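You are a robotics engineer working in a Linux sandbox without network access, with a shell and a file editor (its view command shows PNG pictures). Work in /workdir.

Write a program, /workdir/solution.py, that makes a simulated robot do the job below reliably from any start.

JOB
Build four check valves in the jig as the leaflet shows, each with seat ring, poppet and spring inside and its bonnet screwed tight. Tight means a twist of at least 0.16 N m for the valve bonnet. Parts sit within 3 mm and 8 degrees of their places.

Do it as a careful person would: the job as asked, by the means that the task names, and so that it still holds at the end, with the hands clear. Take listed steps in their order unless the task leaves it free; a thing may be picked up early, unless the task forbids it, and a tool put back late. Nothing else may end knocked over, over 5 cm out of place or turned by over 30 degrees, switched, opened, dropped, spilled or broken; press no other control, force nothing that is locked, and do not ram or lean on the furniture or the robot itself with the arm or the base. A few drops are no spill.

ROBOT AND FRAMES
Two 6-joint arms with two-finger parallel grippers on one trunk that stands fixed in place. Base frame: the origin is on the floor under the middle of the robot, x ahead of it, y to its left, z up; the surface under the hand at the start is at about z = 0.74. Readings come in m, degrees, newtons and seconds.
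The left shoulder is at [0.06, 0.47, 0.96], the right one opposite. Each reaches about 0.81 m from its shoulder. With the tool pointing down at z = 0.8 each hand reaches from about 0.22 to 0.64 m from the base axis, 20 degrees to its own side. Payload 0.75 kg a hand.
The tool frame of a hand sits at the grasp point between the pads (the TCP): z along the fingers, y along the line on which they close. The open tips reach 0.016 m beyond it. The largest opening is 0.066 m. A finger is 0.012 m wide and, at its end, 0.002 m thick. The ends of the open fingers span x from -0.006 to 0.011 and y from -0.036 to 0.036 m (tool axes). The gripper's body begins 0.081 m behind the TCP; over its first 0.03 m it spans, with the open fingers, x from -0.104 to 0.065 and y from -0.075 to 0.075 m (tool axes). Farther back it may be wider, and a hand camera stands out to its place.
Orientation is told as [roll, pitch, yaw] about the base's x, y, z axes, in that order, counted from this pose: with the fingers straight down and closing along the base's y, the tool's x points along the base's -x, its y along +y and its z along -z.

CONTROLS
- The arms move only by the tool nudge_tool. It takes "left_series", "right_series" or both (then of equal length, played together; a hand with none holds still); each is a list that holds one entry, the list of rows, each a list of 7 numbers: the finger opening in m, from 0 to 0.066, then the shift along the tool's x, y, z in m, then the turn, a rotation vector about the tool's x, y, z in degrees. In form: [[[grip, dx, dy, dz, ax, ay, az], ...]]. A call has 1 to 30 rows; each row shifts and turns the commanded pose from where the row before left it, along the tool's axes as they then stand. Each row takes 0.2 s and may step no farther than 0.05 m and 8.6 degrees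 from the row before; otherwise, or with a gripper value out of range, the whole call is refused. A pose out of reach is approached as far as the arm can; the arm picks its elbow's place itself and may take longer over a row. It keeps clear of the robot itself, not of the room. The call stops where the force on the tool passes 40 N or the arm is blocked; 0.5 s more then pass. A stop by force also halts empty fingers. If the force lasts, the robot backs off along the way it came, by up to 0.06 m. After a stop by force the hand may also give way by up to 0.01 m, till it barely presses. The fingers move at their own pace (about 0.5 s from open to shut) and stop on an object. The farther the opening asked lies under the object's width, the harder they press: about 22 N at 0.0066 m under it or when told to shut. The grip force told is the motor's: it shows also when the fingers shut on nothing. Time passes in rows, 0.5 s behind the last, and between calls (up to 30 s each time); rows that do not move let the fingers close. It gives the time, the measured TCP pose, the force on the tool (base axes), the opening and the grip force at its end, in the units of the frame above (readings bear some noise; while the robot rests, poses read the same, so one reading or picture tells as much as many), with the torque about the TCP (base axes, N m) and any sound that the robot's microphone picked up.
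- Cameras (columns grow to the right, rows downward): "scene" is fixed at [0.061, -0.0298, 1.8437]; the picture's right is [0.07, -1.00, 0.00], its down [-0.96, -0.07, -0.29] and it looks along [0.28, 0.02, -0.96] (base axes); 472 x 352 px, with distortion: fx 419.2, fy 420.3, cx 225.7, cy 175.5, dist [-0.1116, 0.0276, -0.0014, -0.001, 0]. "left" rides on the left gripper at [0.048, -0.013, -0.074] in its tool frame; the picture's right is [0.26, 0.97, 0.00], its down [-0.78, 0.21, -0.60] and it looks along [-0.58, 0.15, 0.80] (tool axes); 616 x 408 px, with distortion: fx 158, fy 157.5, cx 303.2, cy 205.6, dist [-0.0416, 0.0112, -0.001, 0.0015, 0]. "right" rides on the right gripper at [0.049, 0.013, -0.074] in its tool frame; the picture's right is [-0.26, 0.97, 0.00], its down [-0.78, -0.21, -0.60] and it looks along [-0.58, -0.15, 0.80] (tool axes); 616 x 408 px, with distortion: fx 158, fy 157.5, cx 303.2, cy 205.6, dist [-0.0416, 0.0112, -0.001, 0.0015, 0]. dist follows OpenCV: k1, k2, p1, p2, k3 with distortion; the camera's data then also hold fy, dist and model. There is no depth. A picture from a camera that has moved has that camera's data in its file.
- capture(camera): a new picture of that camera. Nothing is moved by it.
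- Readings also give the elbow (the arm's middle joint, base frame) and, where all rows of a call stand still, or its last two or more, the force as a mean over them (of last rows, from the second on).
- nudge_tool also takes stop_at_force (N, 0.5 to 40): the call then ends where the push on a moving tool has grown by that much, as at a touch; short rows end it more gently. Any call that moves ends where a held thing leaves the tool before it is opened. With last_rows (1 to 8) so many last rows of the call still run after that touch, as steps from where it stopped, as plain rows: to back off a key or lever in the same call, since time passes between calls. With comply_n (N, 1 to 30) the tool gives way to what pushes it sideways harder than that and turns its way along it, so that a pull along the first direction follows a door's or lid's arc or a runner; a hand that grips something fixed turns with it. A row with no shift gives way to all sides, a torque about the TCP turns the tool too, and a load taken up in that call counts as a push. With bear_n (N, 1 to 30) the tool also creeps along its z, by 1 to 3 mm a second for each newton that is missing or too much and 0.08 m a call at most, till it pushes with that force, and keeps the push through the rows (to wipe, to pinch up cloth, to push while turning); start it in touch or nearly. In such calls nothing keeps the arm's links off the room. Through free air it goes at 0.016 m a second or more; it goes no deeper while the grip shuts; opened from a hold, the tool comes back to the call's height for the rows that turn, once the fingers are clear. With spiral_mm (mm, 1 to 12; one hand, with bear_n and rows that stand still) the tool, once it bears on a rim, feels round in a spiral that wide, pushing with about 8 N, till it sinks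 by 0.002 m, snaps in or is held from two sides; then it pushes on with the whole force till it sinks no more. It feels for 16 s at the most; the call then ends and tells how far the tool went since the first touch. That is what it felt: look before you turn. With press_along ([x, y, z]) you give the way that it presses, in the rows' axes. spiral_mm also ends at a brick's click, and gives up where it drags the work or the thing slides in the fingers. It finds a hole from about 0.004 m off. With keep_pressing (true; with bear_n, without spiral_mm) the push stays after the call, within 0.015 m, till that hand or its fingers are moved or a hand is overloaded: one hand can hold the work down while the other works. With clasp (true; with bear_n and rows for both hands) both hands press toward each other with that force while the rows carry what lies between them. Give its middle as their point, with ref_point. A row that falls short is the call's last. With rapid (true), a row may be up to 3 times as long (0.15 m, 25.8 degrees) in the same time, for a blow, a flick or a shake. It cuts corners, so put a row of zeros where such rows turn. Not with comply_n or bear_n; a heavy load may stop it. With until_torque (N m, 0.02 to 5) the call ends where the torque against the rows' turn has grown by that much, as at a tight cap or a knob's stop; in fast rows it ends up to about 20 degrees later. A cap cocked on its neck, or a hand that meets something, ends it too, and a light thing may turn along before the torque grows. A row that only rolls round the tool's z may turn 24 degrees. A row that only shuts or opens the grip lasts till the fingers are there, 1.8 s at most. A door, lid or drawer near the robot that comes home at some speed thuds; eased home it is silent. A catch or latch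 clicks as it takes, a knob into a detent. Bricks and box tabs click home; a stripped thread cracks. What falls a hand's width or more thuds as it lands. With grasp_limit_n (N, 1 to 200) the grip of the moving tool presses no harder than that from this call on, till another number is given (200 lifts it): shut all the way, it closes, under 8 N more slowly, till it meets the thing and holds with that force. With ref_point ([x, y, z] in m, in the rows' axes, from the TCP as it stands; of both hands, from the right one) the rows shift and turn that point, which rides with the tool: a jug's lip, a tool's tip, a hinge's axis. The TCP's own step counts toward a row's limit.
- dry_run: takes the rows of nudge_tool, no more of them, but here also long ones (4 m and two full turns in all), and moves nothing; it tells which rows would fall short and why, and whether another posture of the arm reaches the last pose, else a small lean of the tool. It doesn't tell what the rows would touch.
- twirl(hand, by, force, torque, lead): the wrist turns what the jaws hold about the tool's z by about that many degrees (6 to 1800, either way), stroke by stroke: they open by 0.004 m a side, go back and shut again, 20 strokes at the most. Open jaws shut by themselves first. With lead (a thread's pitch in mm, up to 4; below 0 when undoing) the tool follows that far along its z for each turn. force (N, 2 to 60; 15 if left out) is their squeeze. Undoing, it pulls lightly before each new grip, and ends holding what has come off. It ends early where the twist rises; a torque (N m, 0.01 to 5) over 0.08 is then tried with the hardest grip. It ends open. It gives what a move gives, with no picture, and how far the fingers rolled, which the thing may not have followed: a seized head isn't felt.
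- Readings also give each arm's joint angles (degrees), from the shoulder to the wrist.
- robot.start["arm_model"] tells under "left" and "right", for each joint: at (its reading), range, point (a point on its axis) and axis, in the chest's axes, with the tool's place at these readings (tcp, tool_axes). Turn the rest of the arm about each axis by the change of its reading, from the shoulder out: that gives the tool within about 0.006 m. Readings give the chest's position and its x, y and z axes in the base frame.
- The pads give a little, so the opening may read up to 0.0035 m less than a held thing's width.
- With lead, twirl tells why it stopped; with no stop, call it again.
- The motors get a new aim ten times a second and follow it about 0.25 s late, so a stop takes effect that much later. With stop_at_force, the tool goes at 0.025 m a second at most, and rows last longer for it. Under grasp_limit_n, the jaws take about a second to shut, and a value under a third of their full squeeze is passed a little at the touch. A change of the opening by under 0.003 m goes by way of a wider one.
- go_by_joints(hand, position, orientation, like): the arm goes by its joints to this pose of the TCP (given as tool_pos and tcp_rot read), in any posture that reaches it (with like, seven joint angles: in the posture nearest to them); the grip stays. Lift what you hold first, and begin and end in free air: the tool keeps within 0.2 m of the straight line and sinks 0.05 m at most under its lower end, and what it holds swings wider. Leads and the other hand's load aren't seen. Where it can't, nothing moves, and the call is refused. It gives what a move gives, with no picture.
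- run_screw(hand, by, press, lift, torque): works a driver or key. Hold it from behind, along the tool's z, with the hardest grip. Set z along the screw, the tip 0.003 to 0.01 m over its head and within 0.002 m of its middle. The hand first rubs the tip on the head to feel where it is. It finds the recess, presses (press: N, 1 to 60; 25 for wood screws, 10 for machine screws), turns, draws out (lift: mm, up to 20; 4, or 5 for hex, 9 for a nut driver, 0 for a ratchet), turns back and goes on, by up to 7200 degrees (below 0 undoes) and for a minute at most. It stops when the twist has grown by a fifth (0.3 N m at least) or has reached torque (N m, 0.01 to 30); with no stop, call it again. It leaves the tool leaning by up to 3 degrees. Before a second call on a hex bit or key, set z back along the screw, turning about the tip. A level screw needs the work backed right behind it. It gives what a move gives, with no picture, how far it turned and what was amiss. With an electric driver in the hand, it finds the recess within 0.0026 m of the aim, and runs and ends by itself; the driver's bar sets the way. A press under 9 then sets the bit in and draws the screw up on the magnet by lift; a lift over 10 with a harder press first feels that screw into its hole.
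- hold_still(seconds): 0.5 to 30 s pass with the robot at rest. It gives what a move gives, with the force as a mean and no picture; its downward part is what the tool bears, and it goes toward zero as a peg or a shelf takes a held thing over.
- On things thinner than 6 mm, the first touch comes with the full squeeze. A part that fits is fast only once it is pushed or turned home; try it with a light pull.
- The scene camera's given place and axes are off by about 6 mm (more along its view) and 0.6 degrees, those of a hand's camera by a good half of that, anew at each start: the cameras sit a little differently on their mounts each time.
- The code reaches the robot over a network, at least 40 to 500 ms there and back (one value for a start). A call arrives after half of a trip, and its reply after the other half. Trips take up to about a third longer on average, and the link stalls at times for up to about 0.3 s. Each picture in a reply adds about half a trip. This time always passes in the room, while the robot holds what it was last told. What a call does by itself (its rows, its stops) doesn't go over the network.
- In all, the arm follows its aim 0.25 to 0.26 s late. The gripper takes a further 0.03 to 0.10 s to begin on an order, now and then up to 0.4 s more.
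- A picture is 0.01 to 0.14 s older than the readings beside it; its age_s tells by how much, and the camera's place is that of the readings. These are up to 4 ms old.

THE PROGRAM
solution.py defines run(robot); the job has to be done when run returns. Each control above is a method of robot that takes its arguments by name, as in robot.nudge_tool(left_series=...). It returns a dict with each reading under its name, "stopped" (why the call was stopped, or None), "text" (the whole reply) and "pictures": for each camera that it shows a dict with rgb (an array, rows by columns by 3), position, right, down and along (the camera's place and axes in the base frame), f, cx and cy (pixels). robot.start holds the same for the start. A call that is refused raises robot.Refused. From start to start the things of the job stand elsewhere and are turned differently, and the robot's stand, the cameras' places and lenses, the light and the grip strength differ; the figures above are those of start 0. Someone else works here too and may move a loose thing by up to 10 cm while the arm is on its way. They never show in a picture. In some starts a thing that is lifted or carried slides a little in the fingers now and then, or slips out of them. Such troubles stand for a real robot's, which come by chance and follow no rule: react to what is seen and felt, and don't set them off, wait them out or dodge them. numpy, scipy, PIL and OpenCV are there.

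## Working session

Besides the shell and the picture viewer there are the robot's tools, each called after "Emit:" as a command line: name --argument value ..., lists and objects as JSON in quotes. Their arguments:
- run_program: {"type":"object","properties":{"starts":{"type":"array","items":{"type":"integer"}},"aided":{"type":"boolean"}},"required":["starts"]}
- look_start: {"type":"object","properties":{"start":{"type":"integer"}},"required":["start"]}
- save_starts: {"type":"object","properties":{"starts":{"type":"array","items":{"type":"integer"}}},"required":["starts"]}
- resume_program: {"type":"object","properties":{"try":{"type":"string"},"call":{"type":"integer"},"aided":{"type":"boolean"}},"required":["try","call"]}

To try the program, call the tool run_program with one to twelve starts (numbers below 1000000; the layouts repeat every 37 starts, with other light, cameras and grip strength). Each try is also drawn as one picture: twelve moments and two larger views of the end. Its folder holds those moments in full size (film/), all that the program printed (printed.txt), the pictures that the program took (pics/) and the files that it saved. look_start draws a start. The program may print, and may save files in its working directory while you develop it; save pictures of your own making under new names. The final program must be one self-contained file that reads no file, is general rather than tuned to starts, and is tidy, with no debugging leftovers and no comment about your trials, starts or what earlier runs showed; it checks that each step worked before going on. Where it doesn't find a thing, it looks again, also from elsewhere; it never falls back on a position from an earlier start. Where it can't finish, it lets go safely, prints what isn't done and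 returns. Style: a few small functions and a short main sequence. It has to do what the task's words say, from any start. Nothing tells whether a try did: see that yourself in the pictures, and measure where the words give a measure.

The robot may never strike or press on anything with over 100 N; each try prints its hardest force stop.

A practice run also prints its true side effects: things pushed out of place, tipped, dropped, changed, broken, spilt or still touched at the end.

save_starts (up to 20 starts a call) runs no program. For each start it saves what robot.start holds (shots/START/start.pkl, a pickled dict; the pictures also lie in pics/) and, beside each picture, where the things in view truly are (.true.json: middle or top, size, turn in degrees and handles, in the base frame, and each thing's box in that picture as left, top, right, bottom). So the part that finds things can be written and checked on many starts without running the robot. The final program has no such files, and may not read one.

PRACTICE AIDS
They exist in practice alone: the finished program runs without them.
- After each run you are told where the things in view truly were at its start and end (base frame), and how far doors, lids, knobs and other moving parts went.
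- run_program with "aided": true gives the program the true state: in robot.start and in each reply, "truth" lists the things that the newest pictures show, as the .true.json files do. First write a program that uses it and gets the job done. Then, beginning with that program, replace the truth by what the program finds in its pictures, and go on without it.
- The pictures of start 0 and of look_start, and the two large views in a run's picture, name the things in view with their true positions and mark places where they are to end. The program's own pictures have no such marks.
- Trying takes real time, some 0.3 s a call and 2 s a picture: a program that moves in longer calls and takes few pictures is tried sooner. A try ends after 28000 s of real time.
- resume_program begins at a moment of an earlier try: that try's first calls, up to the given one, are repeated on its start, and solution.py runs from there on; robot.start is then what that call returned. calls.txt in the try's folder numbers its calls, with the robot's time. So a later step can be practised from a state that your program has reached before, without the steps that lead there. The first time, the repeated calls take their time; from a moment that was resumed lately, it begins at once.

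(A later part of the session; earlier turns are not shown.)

View /workdir/v/a.png

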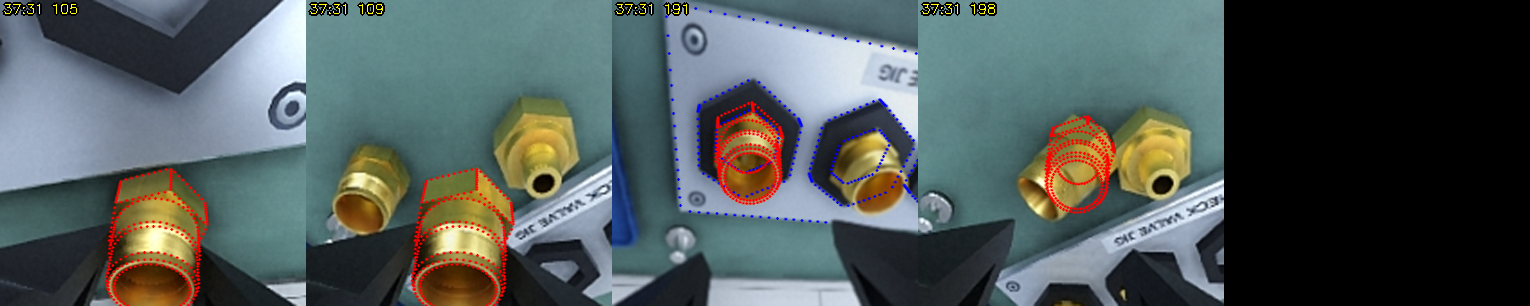

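```bash
cd /workdir && ls src && wc -l src/*.py logwrap.py && cat mk.sh x.py && cat src/a_*.py src/b_*.py
```

```text
a_geometry.py
b_view.py
c_hand.py
d_calibrate.py
e_parts.py
f_bench.py
g_steps.py
  120 src/a_geometry.py
  123 src/b_view.py
  222 src/c_hand.py
  140 src/d_calibrate.py
  220 src/e_parts.py
  168 src/f_bench.py
  544 src/g_steps.py
  120 logwrap.py
 1657 total
#!/bin/bash
# mk.sh [run step]: development build, optionally resuming at a step of an earlier run
cd /workdir; cat src/[a-y]_*.py > solution.py
if [ -n "$1" ]; then python - "$1" "$2" <<'P'
import sys,pickle,base64
L=pickle.load(open(sys.argv[1]+'/log.pkl','rb'))
c=[r['note'] for n,k,r in L if n=='note' and r['note'][:2]==('checkpoint',sys.argv[2])][-1]
open('solution.py','a').write('\nSTATE=%r\nSKIP=%r\nBASE=%d\n'%(base64.b64encode(c[3]).decode(),c[1],c[2])); print('resume at call',c[2])
P
fi
[ -n "$EXP" ] && cat $EXP >> solution.py
cat logwrap.py >> solution.py
CAP=9; LIMIT=4700
import itertools

import cv2
import numpy as np
from scipy.spatial.transform import Rotation

MM = 1e-3
UP = np.array([0.0, 0.0, 1.0])
TABLE = 0.74
SHOULDER = {"left": np.array([0.06, 0.47, 0.96]), "right": np.array([0.06, -0.47, 0.96])}
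UPPER_ARM, ELBOW_BEND, FOREARM, WRIST = np.hypot(0.06, 0.3), np.arctan2(0.06, 0.3), 0.3, 0.1994
FINGERS_DOWN = np.diag([-1.0, 1.0, -1.0])


class Stuck(Exception):
    """A step that could not be done."""


class Mishap(Exception):
    """Something went otherwise than planned, so the step is begun again."""


class Stopped(Mishap):
    """The robot ended a move early."""


# ---------------------------------------------------------------- geometry

def frame(position=(0, 0, 0), turn=(0, 0, 0)):
    """A 4 x 4 pose from a position and a rotation vector."""
    pose = np.eye(4)
    pose[:3, :3], pose[:3, 3] = cv2.Rodrigues(np.array(turn, float))[0], position
    return pose


def vector(pose):
    return np.r_[pose[:3, 3], Rotation.from_matrix(pose[:3, :3]).as_rotvec()]


def at(pose, points):
    return np.asarray(points) @ pose[:3, :3].T + pose[:3, 3]


inv = np.linalg.inv
norm = np.linalg.norm


def unit(v):
    return v / np.maximum(norm(v, axis=-1, keepdims=True), 1e-12)


def apart_by(a, b):
    """The level distance between two points."""
    return norm(a[:2] - b[:2])


def between(a, b, metres, degrees, least=1):
    """Poses from a (left out) to b in even steps no longer than given."""
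    d = vector(inv(a) @ b)
    n = int(max(least, np.ceil(norm(d[:3]) / metres), np.ceil(np.degrees(norm(d[3:])) / degrees)))
    return [a @ frame(d[:3] * k / n, d[3:] * k / n) for k in range(1, n + 1)]


def box_points(x, y, z, step):
    """A grid of points in a box whose bounds are given in mm."""
    axes = [np.linspace(a, b, 1 + int(np.ceil(abs(b - a) / step))) for a, b in (x, y, z)]
    return np.stack(np.meshgrid(*axes), -1).reshape(-1, 3) * MM


def leaning(position, lean, heading):
    """A tool pose with level closing line whose fingers lean out towards heading (degrees)."""
    return frame(position, np.radians(heading) * UP) @ frame(turn=[0, np.radians(180 - lean), 0])


def yaw_of(pose):
    return np.degrees(np.arctan2(pose[1, 0], pose[0, 0]))


def heading_of(tool):
    return np.degrees(np.arctan2(-tool[0, 1], tool[1, 1]))


def lean_of(tool):
    return np.degrees(np.arctan2(-tool[2, 0], -tool[2, 2]))


def sixth(degrees):
    """The least turn that a six-sided thing cannot tell from this one."""
    return (degrees + 30) % 60 - 30


def forward(side, joints):
    pose = frame(SHOULDER[side])
    for angle, axis, link in zip(joints, (2, 1, 1, 2, 1, 2), ([0, 0, 0], [0, 0, 0], [0.06, 0, 0.3],
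                                                              [0, 0, FOREARM], [0, 0, 0], [0, 0, 0])):
        pose = pose @ frame(link, np.eye(3)[axis] * angle)
    return pose @ frame([0, 0, WRIST])


def inverse(side, pose):
    """The six joint angles, elbow up, that bring the tool to a pose."""
    wrist = pose[:3, 3] - WRIST * pose[:3, 2] - SHOULDER[side]
    out, span, waist = np.hypot(*wrist[:2]), norm(wrist), np.arctan2(wrist[1], wrist[0])
    upper = np.arctan2(out, wrist[2]) - np.arccos(
        np.clip((UPPER_ARM ** 2 + span ** 2 - FOREARM ** 2) / (2 * UPPER_ARM * span), -1, 1))
    fore = np.arctan2(out - UPPER_ARM * np.sin(upper), wrist[2] - UPPER_ARM * np.cos(upper))
    rest = frame(turn=[0, -fore, 0]) @ frame(turn=-waist * UP) @ pose
    return np.array([waist, upper - ELBOW_BEND, fore - upper + ELBOW_BEND, np.arctan2(rest[1, 2], rest[0, 2]),
                     np.arccos(rest[2, 2]), np.arctan2(rest[2, 1], -rest[2, 0])])


def least_squares(errors, x, spread, prior=0, scale=None, rounds=3):
    """Gauss-Newton with a normal prior; errors beyond scale count less. Gives x and its information."""
    for _ in range(rounds):
        e = errors(x)
        slope = np.array([(errors(x + d) - e) / 1e-6 for d in np.eye(len(x)) * 1e-6])
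        weighted = slope if scale is None else slope / (1 + (e / scale) ** 2)
        information = weighted @ slope.T + np.diag(np.power(spread, -2.0))
        x = x - np.linalg.solve(information, weighted @ e + (x - prior) / np.square(spread))
    return x, information


# ---------------------------------------------------------------- pictures and edge models

class View:
    """A hand camera's picture, the camera's pose, and the pixels that show nothing useful."""

    def __init__(self, picture, pose):
        self.rgb, self.pose = picture["rgb"].astype(np.float32), pose
        self.focal = np.array([picture["f"], picture["fy"]])
        self.centre = np.array([picture["cx"], picture["cy"]])
        self.lens = np.array(picture["dist"], float)
        self.hidden = np.zeros(self.rgb.shape[:2], np.uint8)

    def pixel(self, points, pose=None):
        """Where points show that are given in the world, or in a frame with this pose in the camera's."""
        p = at(inv(self.pose) if pose is None else pose, points)
        x, y = np.moveaxis(np.clip(p[..., :2] / np.maximum(p[..., 2:], MM), -3, 3), -1, 0)
        (k1, k2, p1, p2), r = self.lens[:4], x * x + y * y
        bend = 1 + k1 * r + k2 * r * r
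        return self.centre + self.focal * np.stack([x * bend + 2 * p1 * x * y + p2 * (r + 2 * x * x),
                                                    y * bend + 2 * p2 * x * y + p1 * (r + 2 * y * y)], -1)

    def shows(self, pixels):
        i = np.round(pixels).astype(int)
        inside = np.clip(i, 3, np.array(self.hidden.shape[::-1]) - 4)
        return (i == inside).all(-1) & (self.hidden[inside[..., 1], inside[..., 0]] == 0)

    def hide(self, points, pose=None, margin=2):
        hull = cv2.convexHull(np.round(self.pixel(points, pose)).astype(np.int32))
        cv2.fillConvexPoly(self.hidden, hull, 1)
        cv2.polylines(self.hidden, [hull], True, 1, 2 * margin + 1)

    def normals(self, edges, pose):
        """The pixels of edge points and the outward direction across the edge at each."""
        pixels = self.pixel(edges[:, :3], pose)
        along = unit(self.pixel(edges[:, :3] + 1e-4 * edges[:, 3:6], pose) - pixels)
        outward = self.pixel(edges[:, :3] + 1e-4 * edges[:, 6:9], pose) - pixels
        across = np.c_[along[:, 1], -along[:, 0]]
        return pixels, across * np.where((outward * across).sum(1) < 0, -1, 1)[:, None]


def sample(image, pixels):
    pixels = pixels.astype(np.float32)
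    return cv2.remap(image, pixels[..., 0], pixels[..., 1], cv2.INTER_CUBIC, borderMode=cv2.BORDER_REPLICATE)


def steps_across(image, pixels, across, reach):
    """Offsets up to reach pixels along each direction, and the image's rise (or change of colour) there.

    Steps are placed in linear light, where blur does not shift them, and sized in grey levels."""
    offsets = np.arange(-reach - 1, reach + 1.1, 0.5)
    light = sample(image ** 2.2, pixels[:, None] + across[:, None] * offsets[:, None])
    level = np.maximum(light.mean(1, keepdims=True), 20 ** 2.2)
    rise = (light[:, 2:] - light[:, :-2]) / (2.2 * level ** (1.2 / 2.2))
    return offsets[1:-1], rise if image.ndim == 2 else norm(rise, axis=2)


def nearest_step(offsets, strength):
    """For each line the offset and strength of the strongest step, near ones preferred."""
    before, here, after = strength[:, :-2], strength[:, 1:-1], strength[:, 2:]
    peaks = here * (here >= before) * (here >= after)
    k = np.arange(len(here)), np.argmax(peaks * np.exp(-(offsets[1:-1] / offsets[-2]) ** 2), 1)
    fine = (before[k] - after[k]) / np.minimum(before[k] - 2 * here[k] + after[k], -1e-6)
    return offsets[1:-1][k[1]] + np.clip(fine / 4, -0.25, 0.25), peaks[k]


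def line(a, b, outward, count):
    """Edge points (place, direction, outward side) on a straight edge given in mm."""
    a, b = np.array(a) * MM, np.array(b) * MM
    return np.c_[np.linspace(a, b, count), np.tile(np.r_[unit(b - a), outward], (count, 1))]


class Shape:
    """A solid of round (48-sided) and six-sided pieces; each is a loop of (radius, height) in mm."""

    def __init__(self, *pieces):
        self.edges = np.vstack([self.edges_of(sides, np.array(loop) * MM) for sides, loop in pieces])
        self.points = self.edges[:, :3]
        self.sections = []
        for sides, loop in pieces:
            section = np.zeros((260, 160), np.uint8)
            cv2.fillPoly(section, [np.round(np.array(loop) * 64).astype(np.int32)], 1, shift=4)
            self.sections.append((sides, cv2.erode(section, np.ones((3, 3))) > 0))

    @staticmethod
    def edges_of(sides, loop):
        """Rows of place, direction, the two faces' normals and kind (0 smooth, 1 ridge, 2 groove)."""
        angle = np.arange(sides) * 2 * np.pi / sides
        out, round_ = np.c_[np.cos(angle), np.sin(angle), 0 * angle], np.c_[-np.sin(angle), np.cos(angle), 0 * angle]
        half, run = np.tan(np.pi / sides), np.roll(loop, -1, 0) - loop
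        faces = [dz * out - dr * UP for dr, dz in unit(run)]
        rows = []
        for j, (r, z) in enumerate(loop):
            ridge = run[j - 1, 0] * run[j, 1] > run[j - 1, 1] * run[j, 0]
            for f in (np.linspace(-0.8, 0.8, 8) if sides == 6 else [0]) if r else []:
                rows.append(np.c_[r * (out + f * half * round_) + z * UP, round_, faces[j - 1], faces[j],
                                  np.full(sides, 1 if ridge else 2)])
            count = int(run[j, 1] / (1.3 * MM))
            for f in (np.arange(count) + 0.5) / max(count, 1):
                corner, (r1, z1) = out + half * round_, loop[j] + f * run[j]
                rows.append(np.c_[r1 * corner + z1 * UP, unit(run[j, 0] * corner + run[j, 1] * UP), faces[j],
                                  np.roll(faces[j], -1, 0), np.full(sides, sides == 6)])
        return np.vstack(rows)

    def blocks(self, points, direction):
        """Which rays from these points along these directions run into the solid."""
        p = points[:, None] + unit(direction)[:, None] * (np.arange(1, 60, 1.3) * MM)[:, None]
        x, y, row = np.abs(p[..., 0]), np.abs(p[..., 1]), np.clip(p[..., 2] * 4000 + 0.5, -1, 259).astype(int)
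        hit = np.zeros(len(points), bool)
        for sides, section in self.sections:
            radius = np.maximum(x, 0.5 * x + 0.866 * y) if sides == 6 else np.hypot(x, y)
            hit |= (section[row, np.minimum(radius * 4000 + 0.5, 159).astype(int)] & (p[..., 2] > 0)).any(1)
        return hit

    def seen_from(self, eye):
        """The edges in sight (place, direction, outward side), and which of them lie on the outline."""
        e = self.edges
        first, second = (((eye - e[:, :3]) * e[:, k:k + 3]).sum(1) > 0 for k in (6, 9))
        keep = np.where(first ^ second, e[:, 12] < 2, first & (e[:, 12] > 0))
        keep[keep] = ~self.blocks(e[keep, :3], eye - e[keep, :3])
        e, rim = e[keep], (first ^ second)[keep]
        return np.c_[e[:, :6], e[:, 6:9] + e[:, 9:12]], rim & ~self.blocks(e[:, :3], e[:, :3] - eye)
```

```bash
cd /workdir && cat src/c_*.py src/d_*.py
```

```text
# ---------------------------------------------------------------- the arms

OPEN = 0.066
FINGER_EDGES = np.vstack([line((-2, 0.4, 13), (-23.4, 6.3, -46), (-1, 0, 0), 30),
                          line((0, 0.1, 16), (7, 0.1, 16), (0, 0, 1), 6),
                          line((9.2, 3.9, 13), (18, 22.2, -30), (1, 1, 0), 26),
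                          line((8.6, 4.9, -32), (10.3, 5.8, -41), (-1, 0, 0), 5),
                          line((11, 7.2, -54.8), (17, 7.2, -54.8), (0, 0, 1), 6)])
FINGER_BLOCKS = np.array([[(-1, 0, 16), (8.5, 0, 16), (-1, 2.6, 16), (8.6, 2.6, 16),
                           (-25, 6.5, -50), (-25, 30, -50), (20, 6, -42), (20.5, 27.5, -42)],
                          [(20, 6, -41), (20, 31, -41), (28, 7, -48), (28, 34, -48),
                           (-26, 7, -53), (-20, 8, -80), (30, 7, -75), (30, 45, -75)]]) * MM
TIP = np.array([5.5, 0, 16]) * MM
JOINT_FRICTION = np.radians([0.16, 1.2, 0.33, 0.1, 0.11, 0.1])
JOINT_SAG = np.radians([0, -1.5, -0.4, 0, 0, 0])
JOINT_SLACK = np.radians([0.05, 0.1, 0.2, 0.25, 0.25, 0.3])


def both_fingers(points, opening):
    """Rows that start with a point on one finger, for both fingers at this opening."""
    moved = points + np.eye(points.shape[-1])[1] * opening / 2
    return np.concatenate([moved, moved * np.resize([1, -1, 1], points.shape[-1])])


class Hand:
    """One arm. Its poses are true ones: the readings corrected by what its camera has seen."""

    def __init__(self, robot, side):
        self.robot, self.side, self.sign = robot, side, 1 if side == "left" else -1
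        self.reading, self.grip = robot.start, OPEN
        self.aim = self.read_pose()
        self.told_mount = inv(self.aim) @ self.camera_pose(robot.start["pictures"][side])
        self.mount = frame([0.049, -0.013 * self.sign, -0.074])
        self.mount[:3, :3] = self.told_mount[:3, :3]
        self.bend, self.offset = np.zeros(9), np.eye(4)
        self.load, self.origin, self.adrift = None, None, False
        self.trim, self.posture = np.zeros(6), self.read("joint angles").tolist()

    @staticmethod
    def camera_pose(picture):
        pose = frame(picture["position"])
        pose[:3, :3] = Rotation.from_matrix(np.c_[picture["right"], picture["down"], picture["along"]]).as_matrix()
        return pose

    def read(self, name):
        return np.array(self.reading[f"{self.side}_{name}"])

    def read_pose(self):
        pose = frame(self.read("tool_pos"))
        pose[:3, :3] = Rotation.from_euler("xyz", self.read("tcp_rot"), degrees=True).as_matrix() @ FINGERS_DOWN
        return pose

    def model(self, joints, bend):
        """The tool's pose at these joint readings, given the joints' offsets and the shoulder's."""
        return self.offset @ frame(bend[6:]) @ forward(self.side, joints + bend[:6])

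    def joints_for(self, pose):
        return inverse(self.side, frame(-self.bend[6:]) @ inv(self.offset) @ pose) - self.bend[:6]

    def aim_for(self, joints, sliding=0):
        """The pose to command for these joint angles: it leads them by their sag and, as they slide, by their friction."""
        lead = JOINT_SAG + sliding * JOINT_FRICTION
        lead[1] *= norm((at(forward(self.side, joints), -0.1 * UP) - SHOULDER[self.side])[:2]) / 0.5
        return forward(self.side, joints + lead + self.trim)

    def reaches(self, pose, spare=1.0):
        """Whether the arm gets there with its elbow and wrist well bent; plans keep some room to spare."""
        if norm(pose[:3, 3] - WRIST * pose[:3, 2] - SHOULDER[self.side] - self.bend[6:]) > 0.596 - 0.008 * spare:
            return False
        joints = np.degrees(self.joints_for(pose))
        return (joints[1] < 68.5 - 2 * spare and abs(joints[3]) < 120 - 25 * spare
                and 8 + 7 * spare < joints[4] < 112 - 12 * spare and abs(joints[5]) < 165 - 10 * spare)

    @property
    def joints(self):
        return inverse(self.side, self.read_pose())

    @property
    def pose(self):
        return self.model(self.joints, self.bend)

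    @property
    def width(self):
        return float(self.read("gripper_width"))

    def look(self):
        picture = self.robot.capture(camera=self.side)["pictures"][self.side]
        joints = inverse(self.side, self.camera_pose(picture) @ inv(self.told_mount))
        view = View(picture, self.model(joints, self.bend) @ self.mount)
        view.joints, view.opening = joints, self.width
        self.hide_fingers(view)
        return view

    def hide_fingers(self, view):
        view.hidden[:] = 0
        view.hidden[340:] = 1
        for block in both_fingers(FINGER_BLOCKS, view.opening):
            view.hide(block, inv(self.mount))

    def send(self, aims, rests=0, **options):
        """Step the commanded pose through these aims, then rest for some rows."""
        rows = []
        for aim in aims:
            for pose in between(self.aim, aim, 0.048, 8.4):
                step = vector(inv(self.aim) @ pose)
                shift, turn = step[:3].round(4), np.degrees(step[3:]).round(2)
                rows.append([self.grip, *shift.tolist(), *turn.tolist()])
                self.aim = self.aim @ frame(shift, np.radians(turn))
        rows += [[self.grip, 0, 0, 0, 0, 0, 0]] * rests
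        for k in range(0, len(rows), 30):
            self.reading = self.robot.nudge_tool(**{f"{self.side}_series": [rows[k:k + 30]]}, **options)
            if self.reading["stopped"]:
                self.aim, self.adrift = self.read_pose(), True
                raise Stopped(self.reading["stopped"])

    def jump(self, pose):
        """Go by the joints through free air, which also tells the commanded pose exactly."""
        self.trim, self.adrift = np.zeros(6), False
        self.aim = self.aim_for(self.joints_for(pose))
        angles = Rotation.from_matrix(self.aim[:3, :3] @ FINGERS_DOWN).as_euler("xyz", degrees=True)
        try:
            self.reading = self.robot.go_by_joints(hand=self.side, position=self.aim[:3, 3].tolist(),
                                                   orientation=angles.tolist(), like=self.posture)
        except self.robot.Refused:
            self.aim = self.aim_for(self.joints)

    def rise(self, height):
        """Go straight up. After a stop only plain steps are safe, until a jump has told the commanded pose anew."""
        if self.adrift:
            self.send(between(self.aim, frame(max(height, 0.06) * UP) @ self.aim, 0.012, 6))
            self.jump(self.pose)
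        else:
            self.steer([self.joints_for(pose) for pose in between(self.pose, frame(height * UP) @ self.pose, 0.008, 6)])

    def steer(self, way, learn=0.5, rests=0, boldness=1, sinking=False, **options):
        """Go through these joint angles, and learn from what is missed at the end."""
        joints, sliding, aims = self.joints, 0, []
        for wanted in way:
            joints, sliding = wanted, np.clip(sliding + (wanted - joints) / JOINT_SLACK, -1, 1)
            sliding[1] = 1 if sinking else sliding[1]
            aims.append(self.aim_for(joints, boldness * sliding))
        self.send(between(self.aim, aims[0], 0.048, 8.4, 4) + aims[1:], rests, **options)
        if np.abs(joints - self.joints).max() > np.radians(12):
            self.aim, self.adrift = self.read_pose(), True
            raise Mishap(f"the {self.side} arm did not get where it was sent")
        self.trim = np.clip(self.trim + learn * np.clip(joints - self.joints, -0.02, 0.02), -0.03, 0.03)

    def move(self, *goals, pace=0.02, **options):
        """Go straight from goal to goal."""
        if not all(self.reaches(goal, -1) for goal in goals):
            raise Mishap(f"the way is out of the {self.side} arm's reach")
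        poses = [pose for a, b in zip((self.pose, *goals), goals) for pose in between(a, b, pace, 6)]
        self.steer([self.joints_for(pose) for pose in poses], **options)
        if self.load and abs(self.width - self.load.width) > 2.5 * MM:
            raise Mishap(f"the {self.load.kind.name} has slid in the fingers")

    def settle(self, goal, level=0.7 * MM, height=1.5 * MM, tries=8):
        """Move until the fingertips are that near to where the goal puts them."""
        for attempt in range(tries):
            self.move(goal, learn=0.3, boldness=1 - 0.03 * attempt)
            miss = at(self.pose, TIP) - at(goal, TIP)
            if norm(miss[:2]) < level and abs(miss[2]) < height:
                return True
        return False

    def step(self, drop, shift=None):
        """Go down by the shoulder, and shift the fingertips by the wrist; the stiff elbow and waist keep still.

        The wrist heeds a small turn only along with a larger one, so the tool then rolls to and fro."""
        wrist = at(self.aim, -WRIST * UP)
        arm = wrist - SHOULDER[self.side]
        aim = frame(drop * np.r_[arm[:2] * arm[2] / (arm[:2] @ arm[:2]), -1]) @ self.aim
        if shift is None:
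            return self.send([aim])
        lever = at(self.aim, TIP) - wrist
        turn = np.cross(lever, np.r_[shift, -shift @ lever[:2] / lever[2]]) / (lever @ lever)
        aim = frame(wrist, turn) @ frame(-wrist) @ aim
        self.send([aim @ frame(turn=np.radians(3) * UP), aim])

    def centre(self, point, target, within):
        """Come down until a point of the tool is as low as a target, and shift it until it is that near."""
        for _ in range(8):
            miss = target - at(self.pose, point)
            if norm(miss[:2]) < within and miss[2] > -MM:
                return
            self.step(np.clip(-miss[2], 0, 3 * MM), 0.8 * miss[:2])

    def sink(self, point, height):
        """Lower a point of the tool to a height, or until it rests on something."""
        owed, give = 0, 12 * MM * apart_by(at(self.pose, -WRIST * UP), SHOULDER[self.side])
        for _ in range(16):
            before = at(self.pose, point)[2]
            if before < height + 0.7 * MM or owed > give:
                return
            drop = np.clip(before - height - owed, MM, 0.7 * give)
            self.step(drop)
            owed = max(0, owed + drop - before + at(self.pose, point)[2])

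    def lower(self, goal, wiggle=False):
        """Go down to a pose by small steps, or until the load rests on something that wiggling does not get it past."""
        def height():
            return at(self.pose, TIP)[2] - at(goal, TIP)[2]
        stalls = 0
        for _ in range(20):
            before = height()
            if before < 0.7 * MM or stalls == 3:
                return
            self.move(frame(max(before - (3 + stalls) * MM, -MM) * UP) @ goal, learn=0, sinking=True)
            if wiggle and stalls and height() > max(before - 0.6 * MM, 2.5 * MM):
                self.wiggle((3 + stalls) * MM)
            stalls = stalls + 1 if height() > before - 0.6 * MM else 0

    def wiggle(self, radius):
        """Go once round a small level circle, keeping up the downward push."""
        angles = np.linspace(0, 2.5 * np.pi, 11)
        self.send([frame(radius * np.array([np.cos(a), np.sin(a), 0])) @ self.aim for a in angles] + [self.aim])

    def set_grip(self, opening, **options):
        self.grip = float(opening)
        self.send([], 3, **options)


# ---------------------------------------------------------------- the jig, and calibration by it

PLATE = TABLE + 12 * MM
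NEST = Shape((6, [(25.05, 0), (25.05, 10.4), (16.55, 10.4), (16.55, 0)]))
NESTS = np.outer([-1.5, -0.5, 0.5, 1.5], [64 * MM, 0, 0])
PLATE_EDGES = np.vstack([line((-128, 49.1 * s, 0), (128, 49.1 * s, 0), (0, -s, 0), 45) for s in (-1, 1)]
                        + [line((133.8 * s, -45, 0), (133.8 * s, 45, 0), (-s, 0, 0), 16) for s in (-1, 1)])


def follow(view, image, edges_at, pose_of, spread, reaches, least):
    """Fit x so that edges, placed in the camera's frame by pose_of(x), lie on rises of the image.

    Gives x, its information and the share of the edge points that found their rise."""
    x = np.zeros(len(spread))
    for reach in reaches:
        edges = edges_at(pose_of(x))
        if len(edges) < 20:
            return x, np.diag(np.power(spread, -2.0)), 0
        pixels, across = view.normals(edges, pose_of(x))
        offset, rise = nearest_step(*steps_across(image, pixels, across, reach))
        weight, found = np.clip(rise / least - 0.5, 0, 1) * 3 / reach, pixels + across * offset[:, None]

        def errors(y):
            return weight * ((view.pixel(edges[:, :3], pose_of(y)) - found) * across).sum(1)
        x, information = least_squares(errors, x, spread, scale=0.6)
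    return x, information, np.mean((weight > 0) & (np.abs(errors(x)) < 0.6 * weight))


def calibrate_mount(hand, views):
    """Find where the camera sits on the gripper from the outline of the open, dark fingers."""
    edges, mount = both_fingers(FINGER_EDGES, views[0].opening), hand.mount
    brightest = np.max([view.rgb.max(2) for view in views], 0)
    x, _, share = follow(views[0], np.sqrt(brightest), lambda pose: edges,
                         lambda x: inv(frame(x[:3]) @ mount @ frame(turn=x[3:])),
                         [4 * MM] * 3 + [0.006] * 3, (14, 10, 6, 4, 2, 2), 0.7)
    hand.mount = frame(x[:3]) @ mount @ frame(turn=x[3:])
    return share


def jig_edges(view, pose):
    """The edges between the dark nests, the bright plate and the table that this view shows."""
    eye, edges = inv(pose)[:3, 3], [PLATE_EDGES]
    for nest in NESTS:
        seen, outline = NEST.seen_from(eye - nest)
        edges.append(seen[outline] + np.r_[nest, np.zeros(6)])
    edges = np.vstack(edges)
    return edges[view.shows(view.pixel(edges[:, :3], pose)) & (at(pose, edges[:, :3])[:, 2] > 0.02)]


def track_jig(view, pose, reaches=(4, 2, 1.5), spread=(3 * MM, 0.01)):
    """The jig's pose in the camera's frame, refined from a guess, with information and share found."""
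    x, information, share = follow(view, view.rgb[..., 0], lambda p: jig_edges(view, p),
                                   lambda x: frame(x[:3], x[3:]) @ pose, np.repeat(spread, 3), reaches, 12)
    return frame(x[:3], x[3:]) @ pose, information, share


def find_jig(view):
    """Look for four dark rings in a row; give the jig's pose in the camera's frame, or None."""
    grid = np.stack(np.meshgrid(np.arange(0.33, 0.7, 2 * MM), np.arange(-0.36, 0.32, 2 * MM), PLATE + 5 * MM), -1)[:, :, 0]
    radius = np.hypot(*np.mgrid[-17:18, -17:18]) * 2
    likeness = cv2.matchTemplate(sample(view.rgb[..., 0], view.pixel(grid)),
                                 np.float32(np.abs(radius - 22) > 6.5), cv2.TM_CCOEFF_NORMED)
    peaks = (likeness == cv2.dilate(likeness, np.ones((15, 15)))) & (likeness > 0.3)
    rings, score, best = grid[17:-17, 17:-17][peaks], likeness[peaks], (0, None)
    for a in rings:
        for b in rings[(np.abs(rings - a - [0, 0.192, 0]) < 0.04).all(1)]:
            gaps = norm(np.linspace(a, b, 4)[:, None] - rings, axis=2)
            if gaps.min(1).max() < 7 * MM:
                best = max(best, (score[gaps.argmin(1)].sum(), rings[gaps.argmin(1)]), key=lambda c: c[0])
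    if best[1] is None:
        return None
    guess = inv(view.pose) @ frame(np.r_[best[1].mean(0)[:2], PLATE], [0, 0, np.pi / 2])
    x, _ = least_squares(lambda x: (view.pixel(NESTS + 5 * MM * UP, frame(x[:3], x[3:]) @ guess)
                                    - view.pixel(best[1])).ravel(), np.zeros(6), [0.02] * 3 + [0.07] * 3)
    pose, _, share = track_jig(view, frame(x[:3], x[3:]) @ guess, (8, 8, 5, 3, 2, 1.5), (0.02, 0.1))
    return pose if share > 0.6 else None


def bearing(hand, point):
    """The direction from a hand's shoulder to a point, in degrees."""
    dx, dy = (point - SHOULDER[hand.side])[:2]
    return np.degrees(np.arctan2(dy, dx))


def tips_at(point, lean, heading):
    return leaning(point, lean, heading) @ frame(-TIP)


def fit_arms(sightings, jig):
    """Fit each arm's bends, and the jig's place, to where the cameras saw the jig."""
    hands = list(dict.fromkeys(hand for hand, *_ in sightings))

    def jig_pose(x):
        return frame([x[0], x[1], PLATE], x[2] * UP)

    def errors(x):
        bends = dict(zip(hands, x[3:].reshape(-1, 9)))
        return np.concatenate([weight @ vector(inv(hand.model(joints, bends[hand]) @ hand.mount) @ jig_pose(x) @ inv(seen))
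                               for hand, joints, seen, weight in sightings])
    x, _ = least_squares(errors, np.r_[jig[:2, 3], vector(jig)[5], np.concatenate([h.bend for h in hands])],
                         np.r_[1e3, 1e3, 1e3, np.tile([0.02, 0.02, 0.03, 0.05, 0.05, 0.05, 2 * MM, 2 * MM, 3 * MM], len(hands))],
                         scale=3)
    for hand, bend in zip(hands, x[3:].reshape(-1, 9)):
        hand.bend = bend
    return jig_pose(x)


def sighting(hand, view, guess, reaches=(8, 5, 3, 2, 1.5)):
    seen, information, share = track_jig(view, guess, reaches, (8 * MM, 0.03))
    spread = inv(information) + np.diag(np.repeat([0.7 * MM, 0.004], 3)) ** 2
    return [(hand, view.joints, seen, np.linalg.cholesky(inv(spread)).T)] if share > 0.55 else []


def calibrate(hand, sightings):
    """Find the jig with this hand's camera and view it from several postures. Gives the jig's pose."""
    s, views = hand.sign, []
    for x, y, lean in ((0.42, 0.07, 35), (0.47, 0.12, 40), (0.38, 0.02, 30), (0.4, 0.16, 45)):
        hand.move(tips_at([x, y * s, 0.93], lean, -25 * s), rests=1)
        views.append(hand.look())
        seen = find_jig(views[-1])
        if seen is not None:
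            break
    else:
        raise Mishap("the jig is not to be seen")
    sightings += sighting(hand, views[-1], seen)
    jig = fit_arms(sightings, views[-1].pose @ seen)
    for back, side, height, lean, heading in ((0.05, 0.06, 0.15, 30, -45), (0.02, 0.1, 0.14, 32, -75), (0.04, 0.05, 0.12, 35, -15),
                                              (0.15, 0.2, 0.15, 45, -25), (0.06, 0.16, 0.13, 25, -40), (0.03, 0.07, 0.11, 30, -45)):
        pose = tips_at(jig[:3, 3] + [-back, side * s, height], lean, heading * s)
        while not hand.reaches(pose, 0.3):
            pose = frame([-0.01, 0.01 * s, 0]) @ pose
        hand.move(pose, rests=1)
        views.append(hand.look())
        sightings += sighting(hand, views[-1], inv(views[-1].pose) @ jig)
        jig = fit_arms(sightings, jig)
    if calibrate_mount(hand, views) < 0.5 or sum(h is hand for h, *_ in sightings) < 4:
        raise Mishap(f"the {hand.side} camera could not be calibrated")
    return fit_arms(sightings, jig)
```

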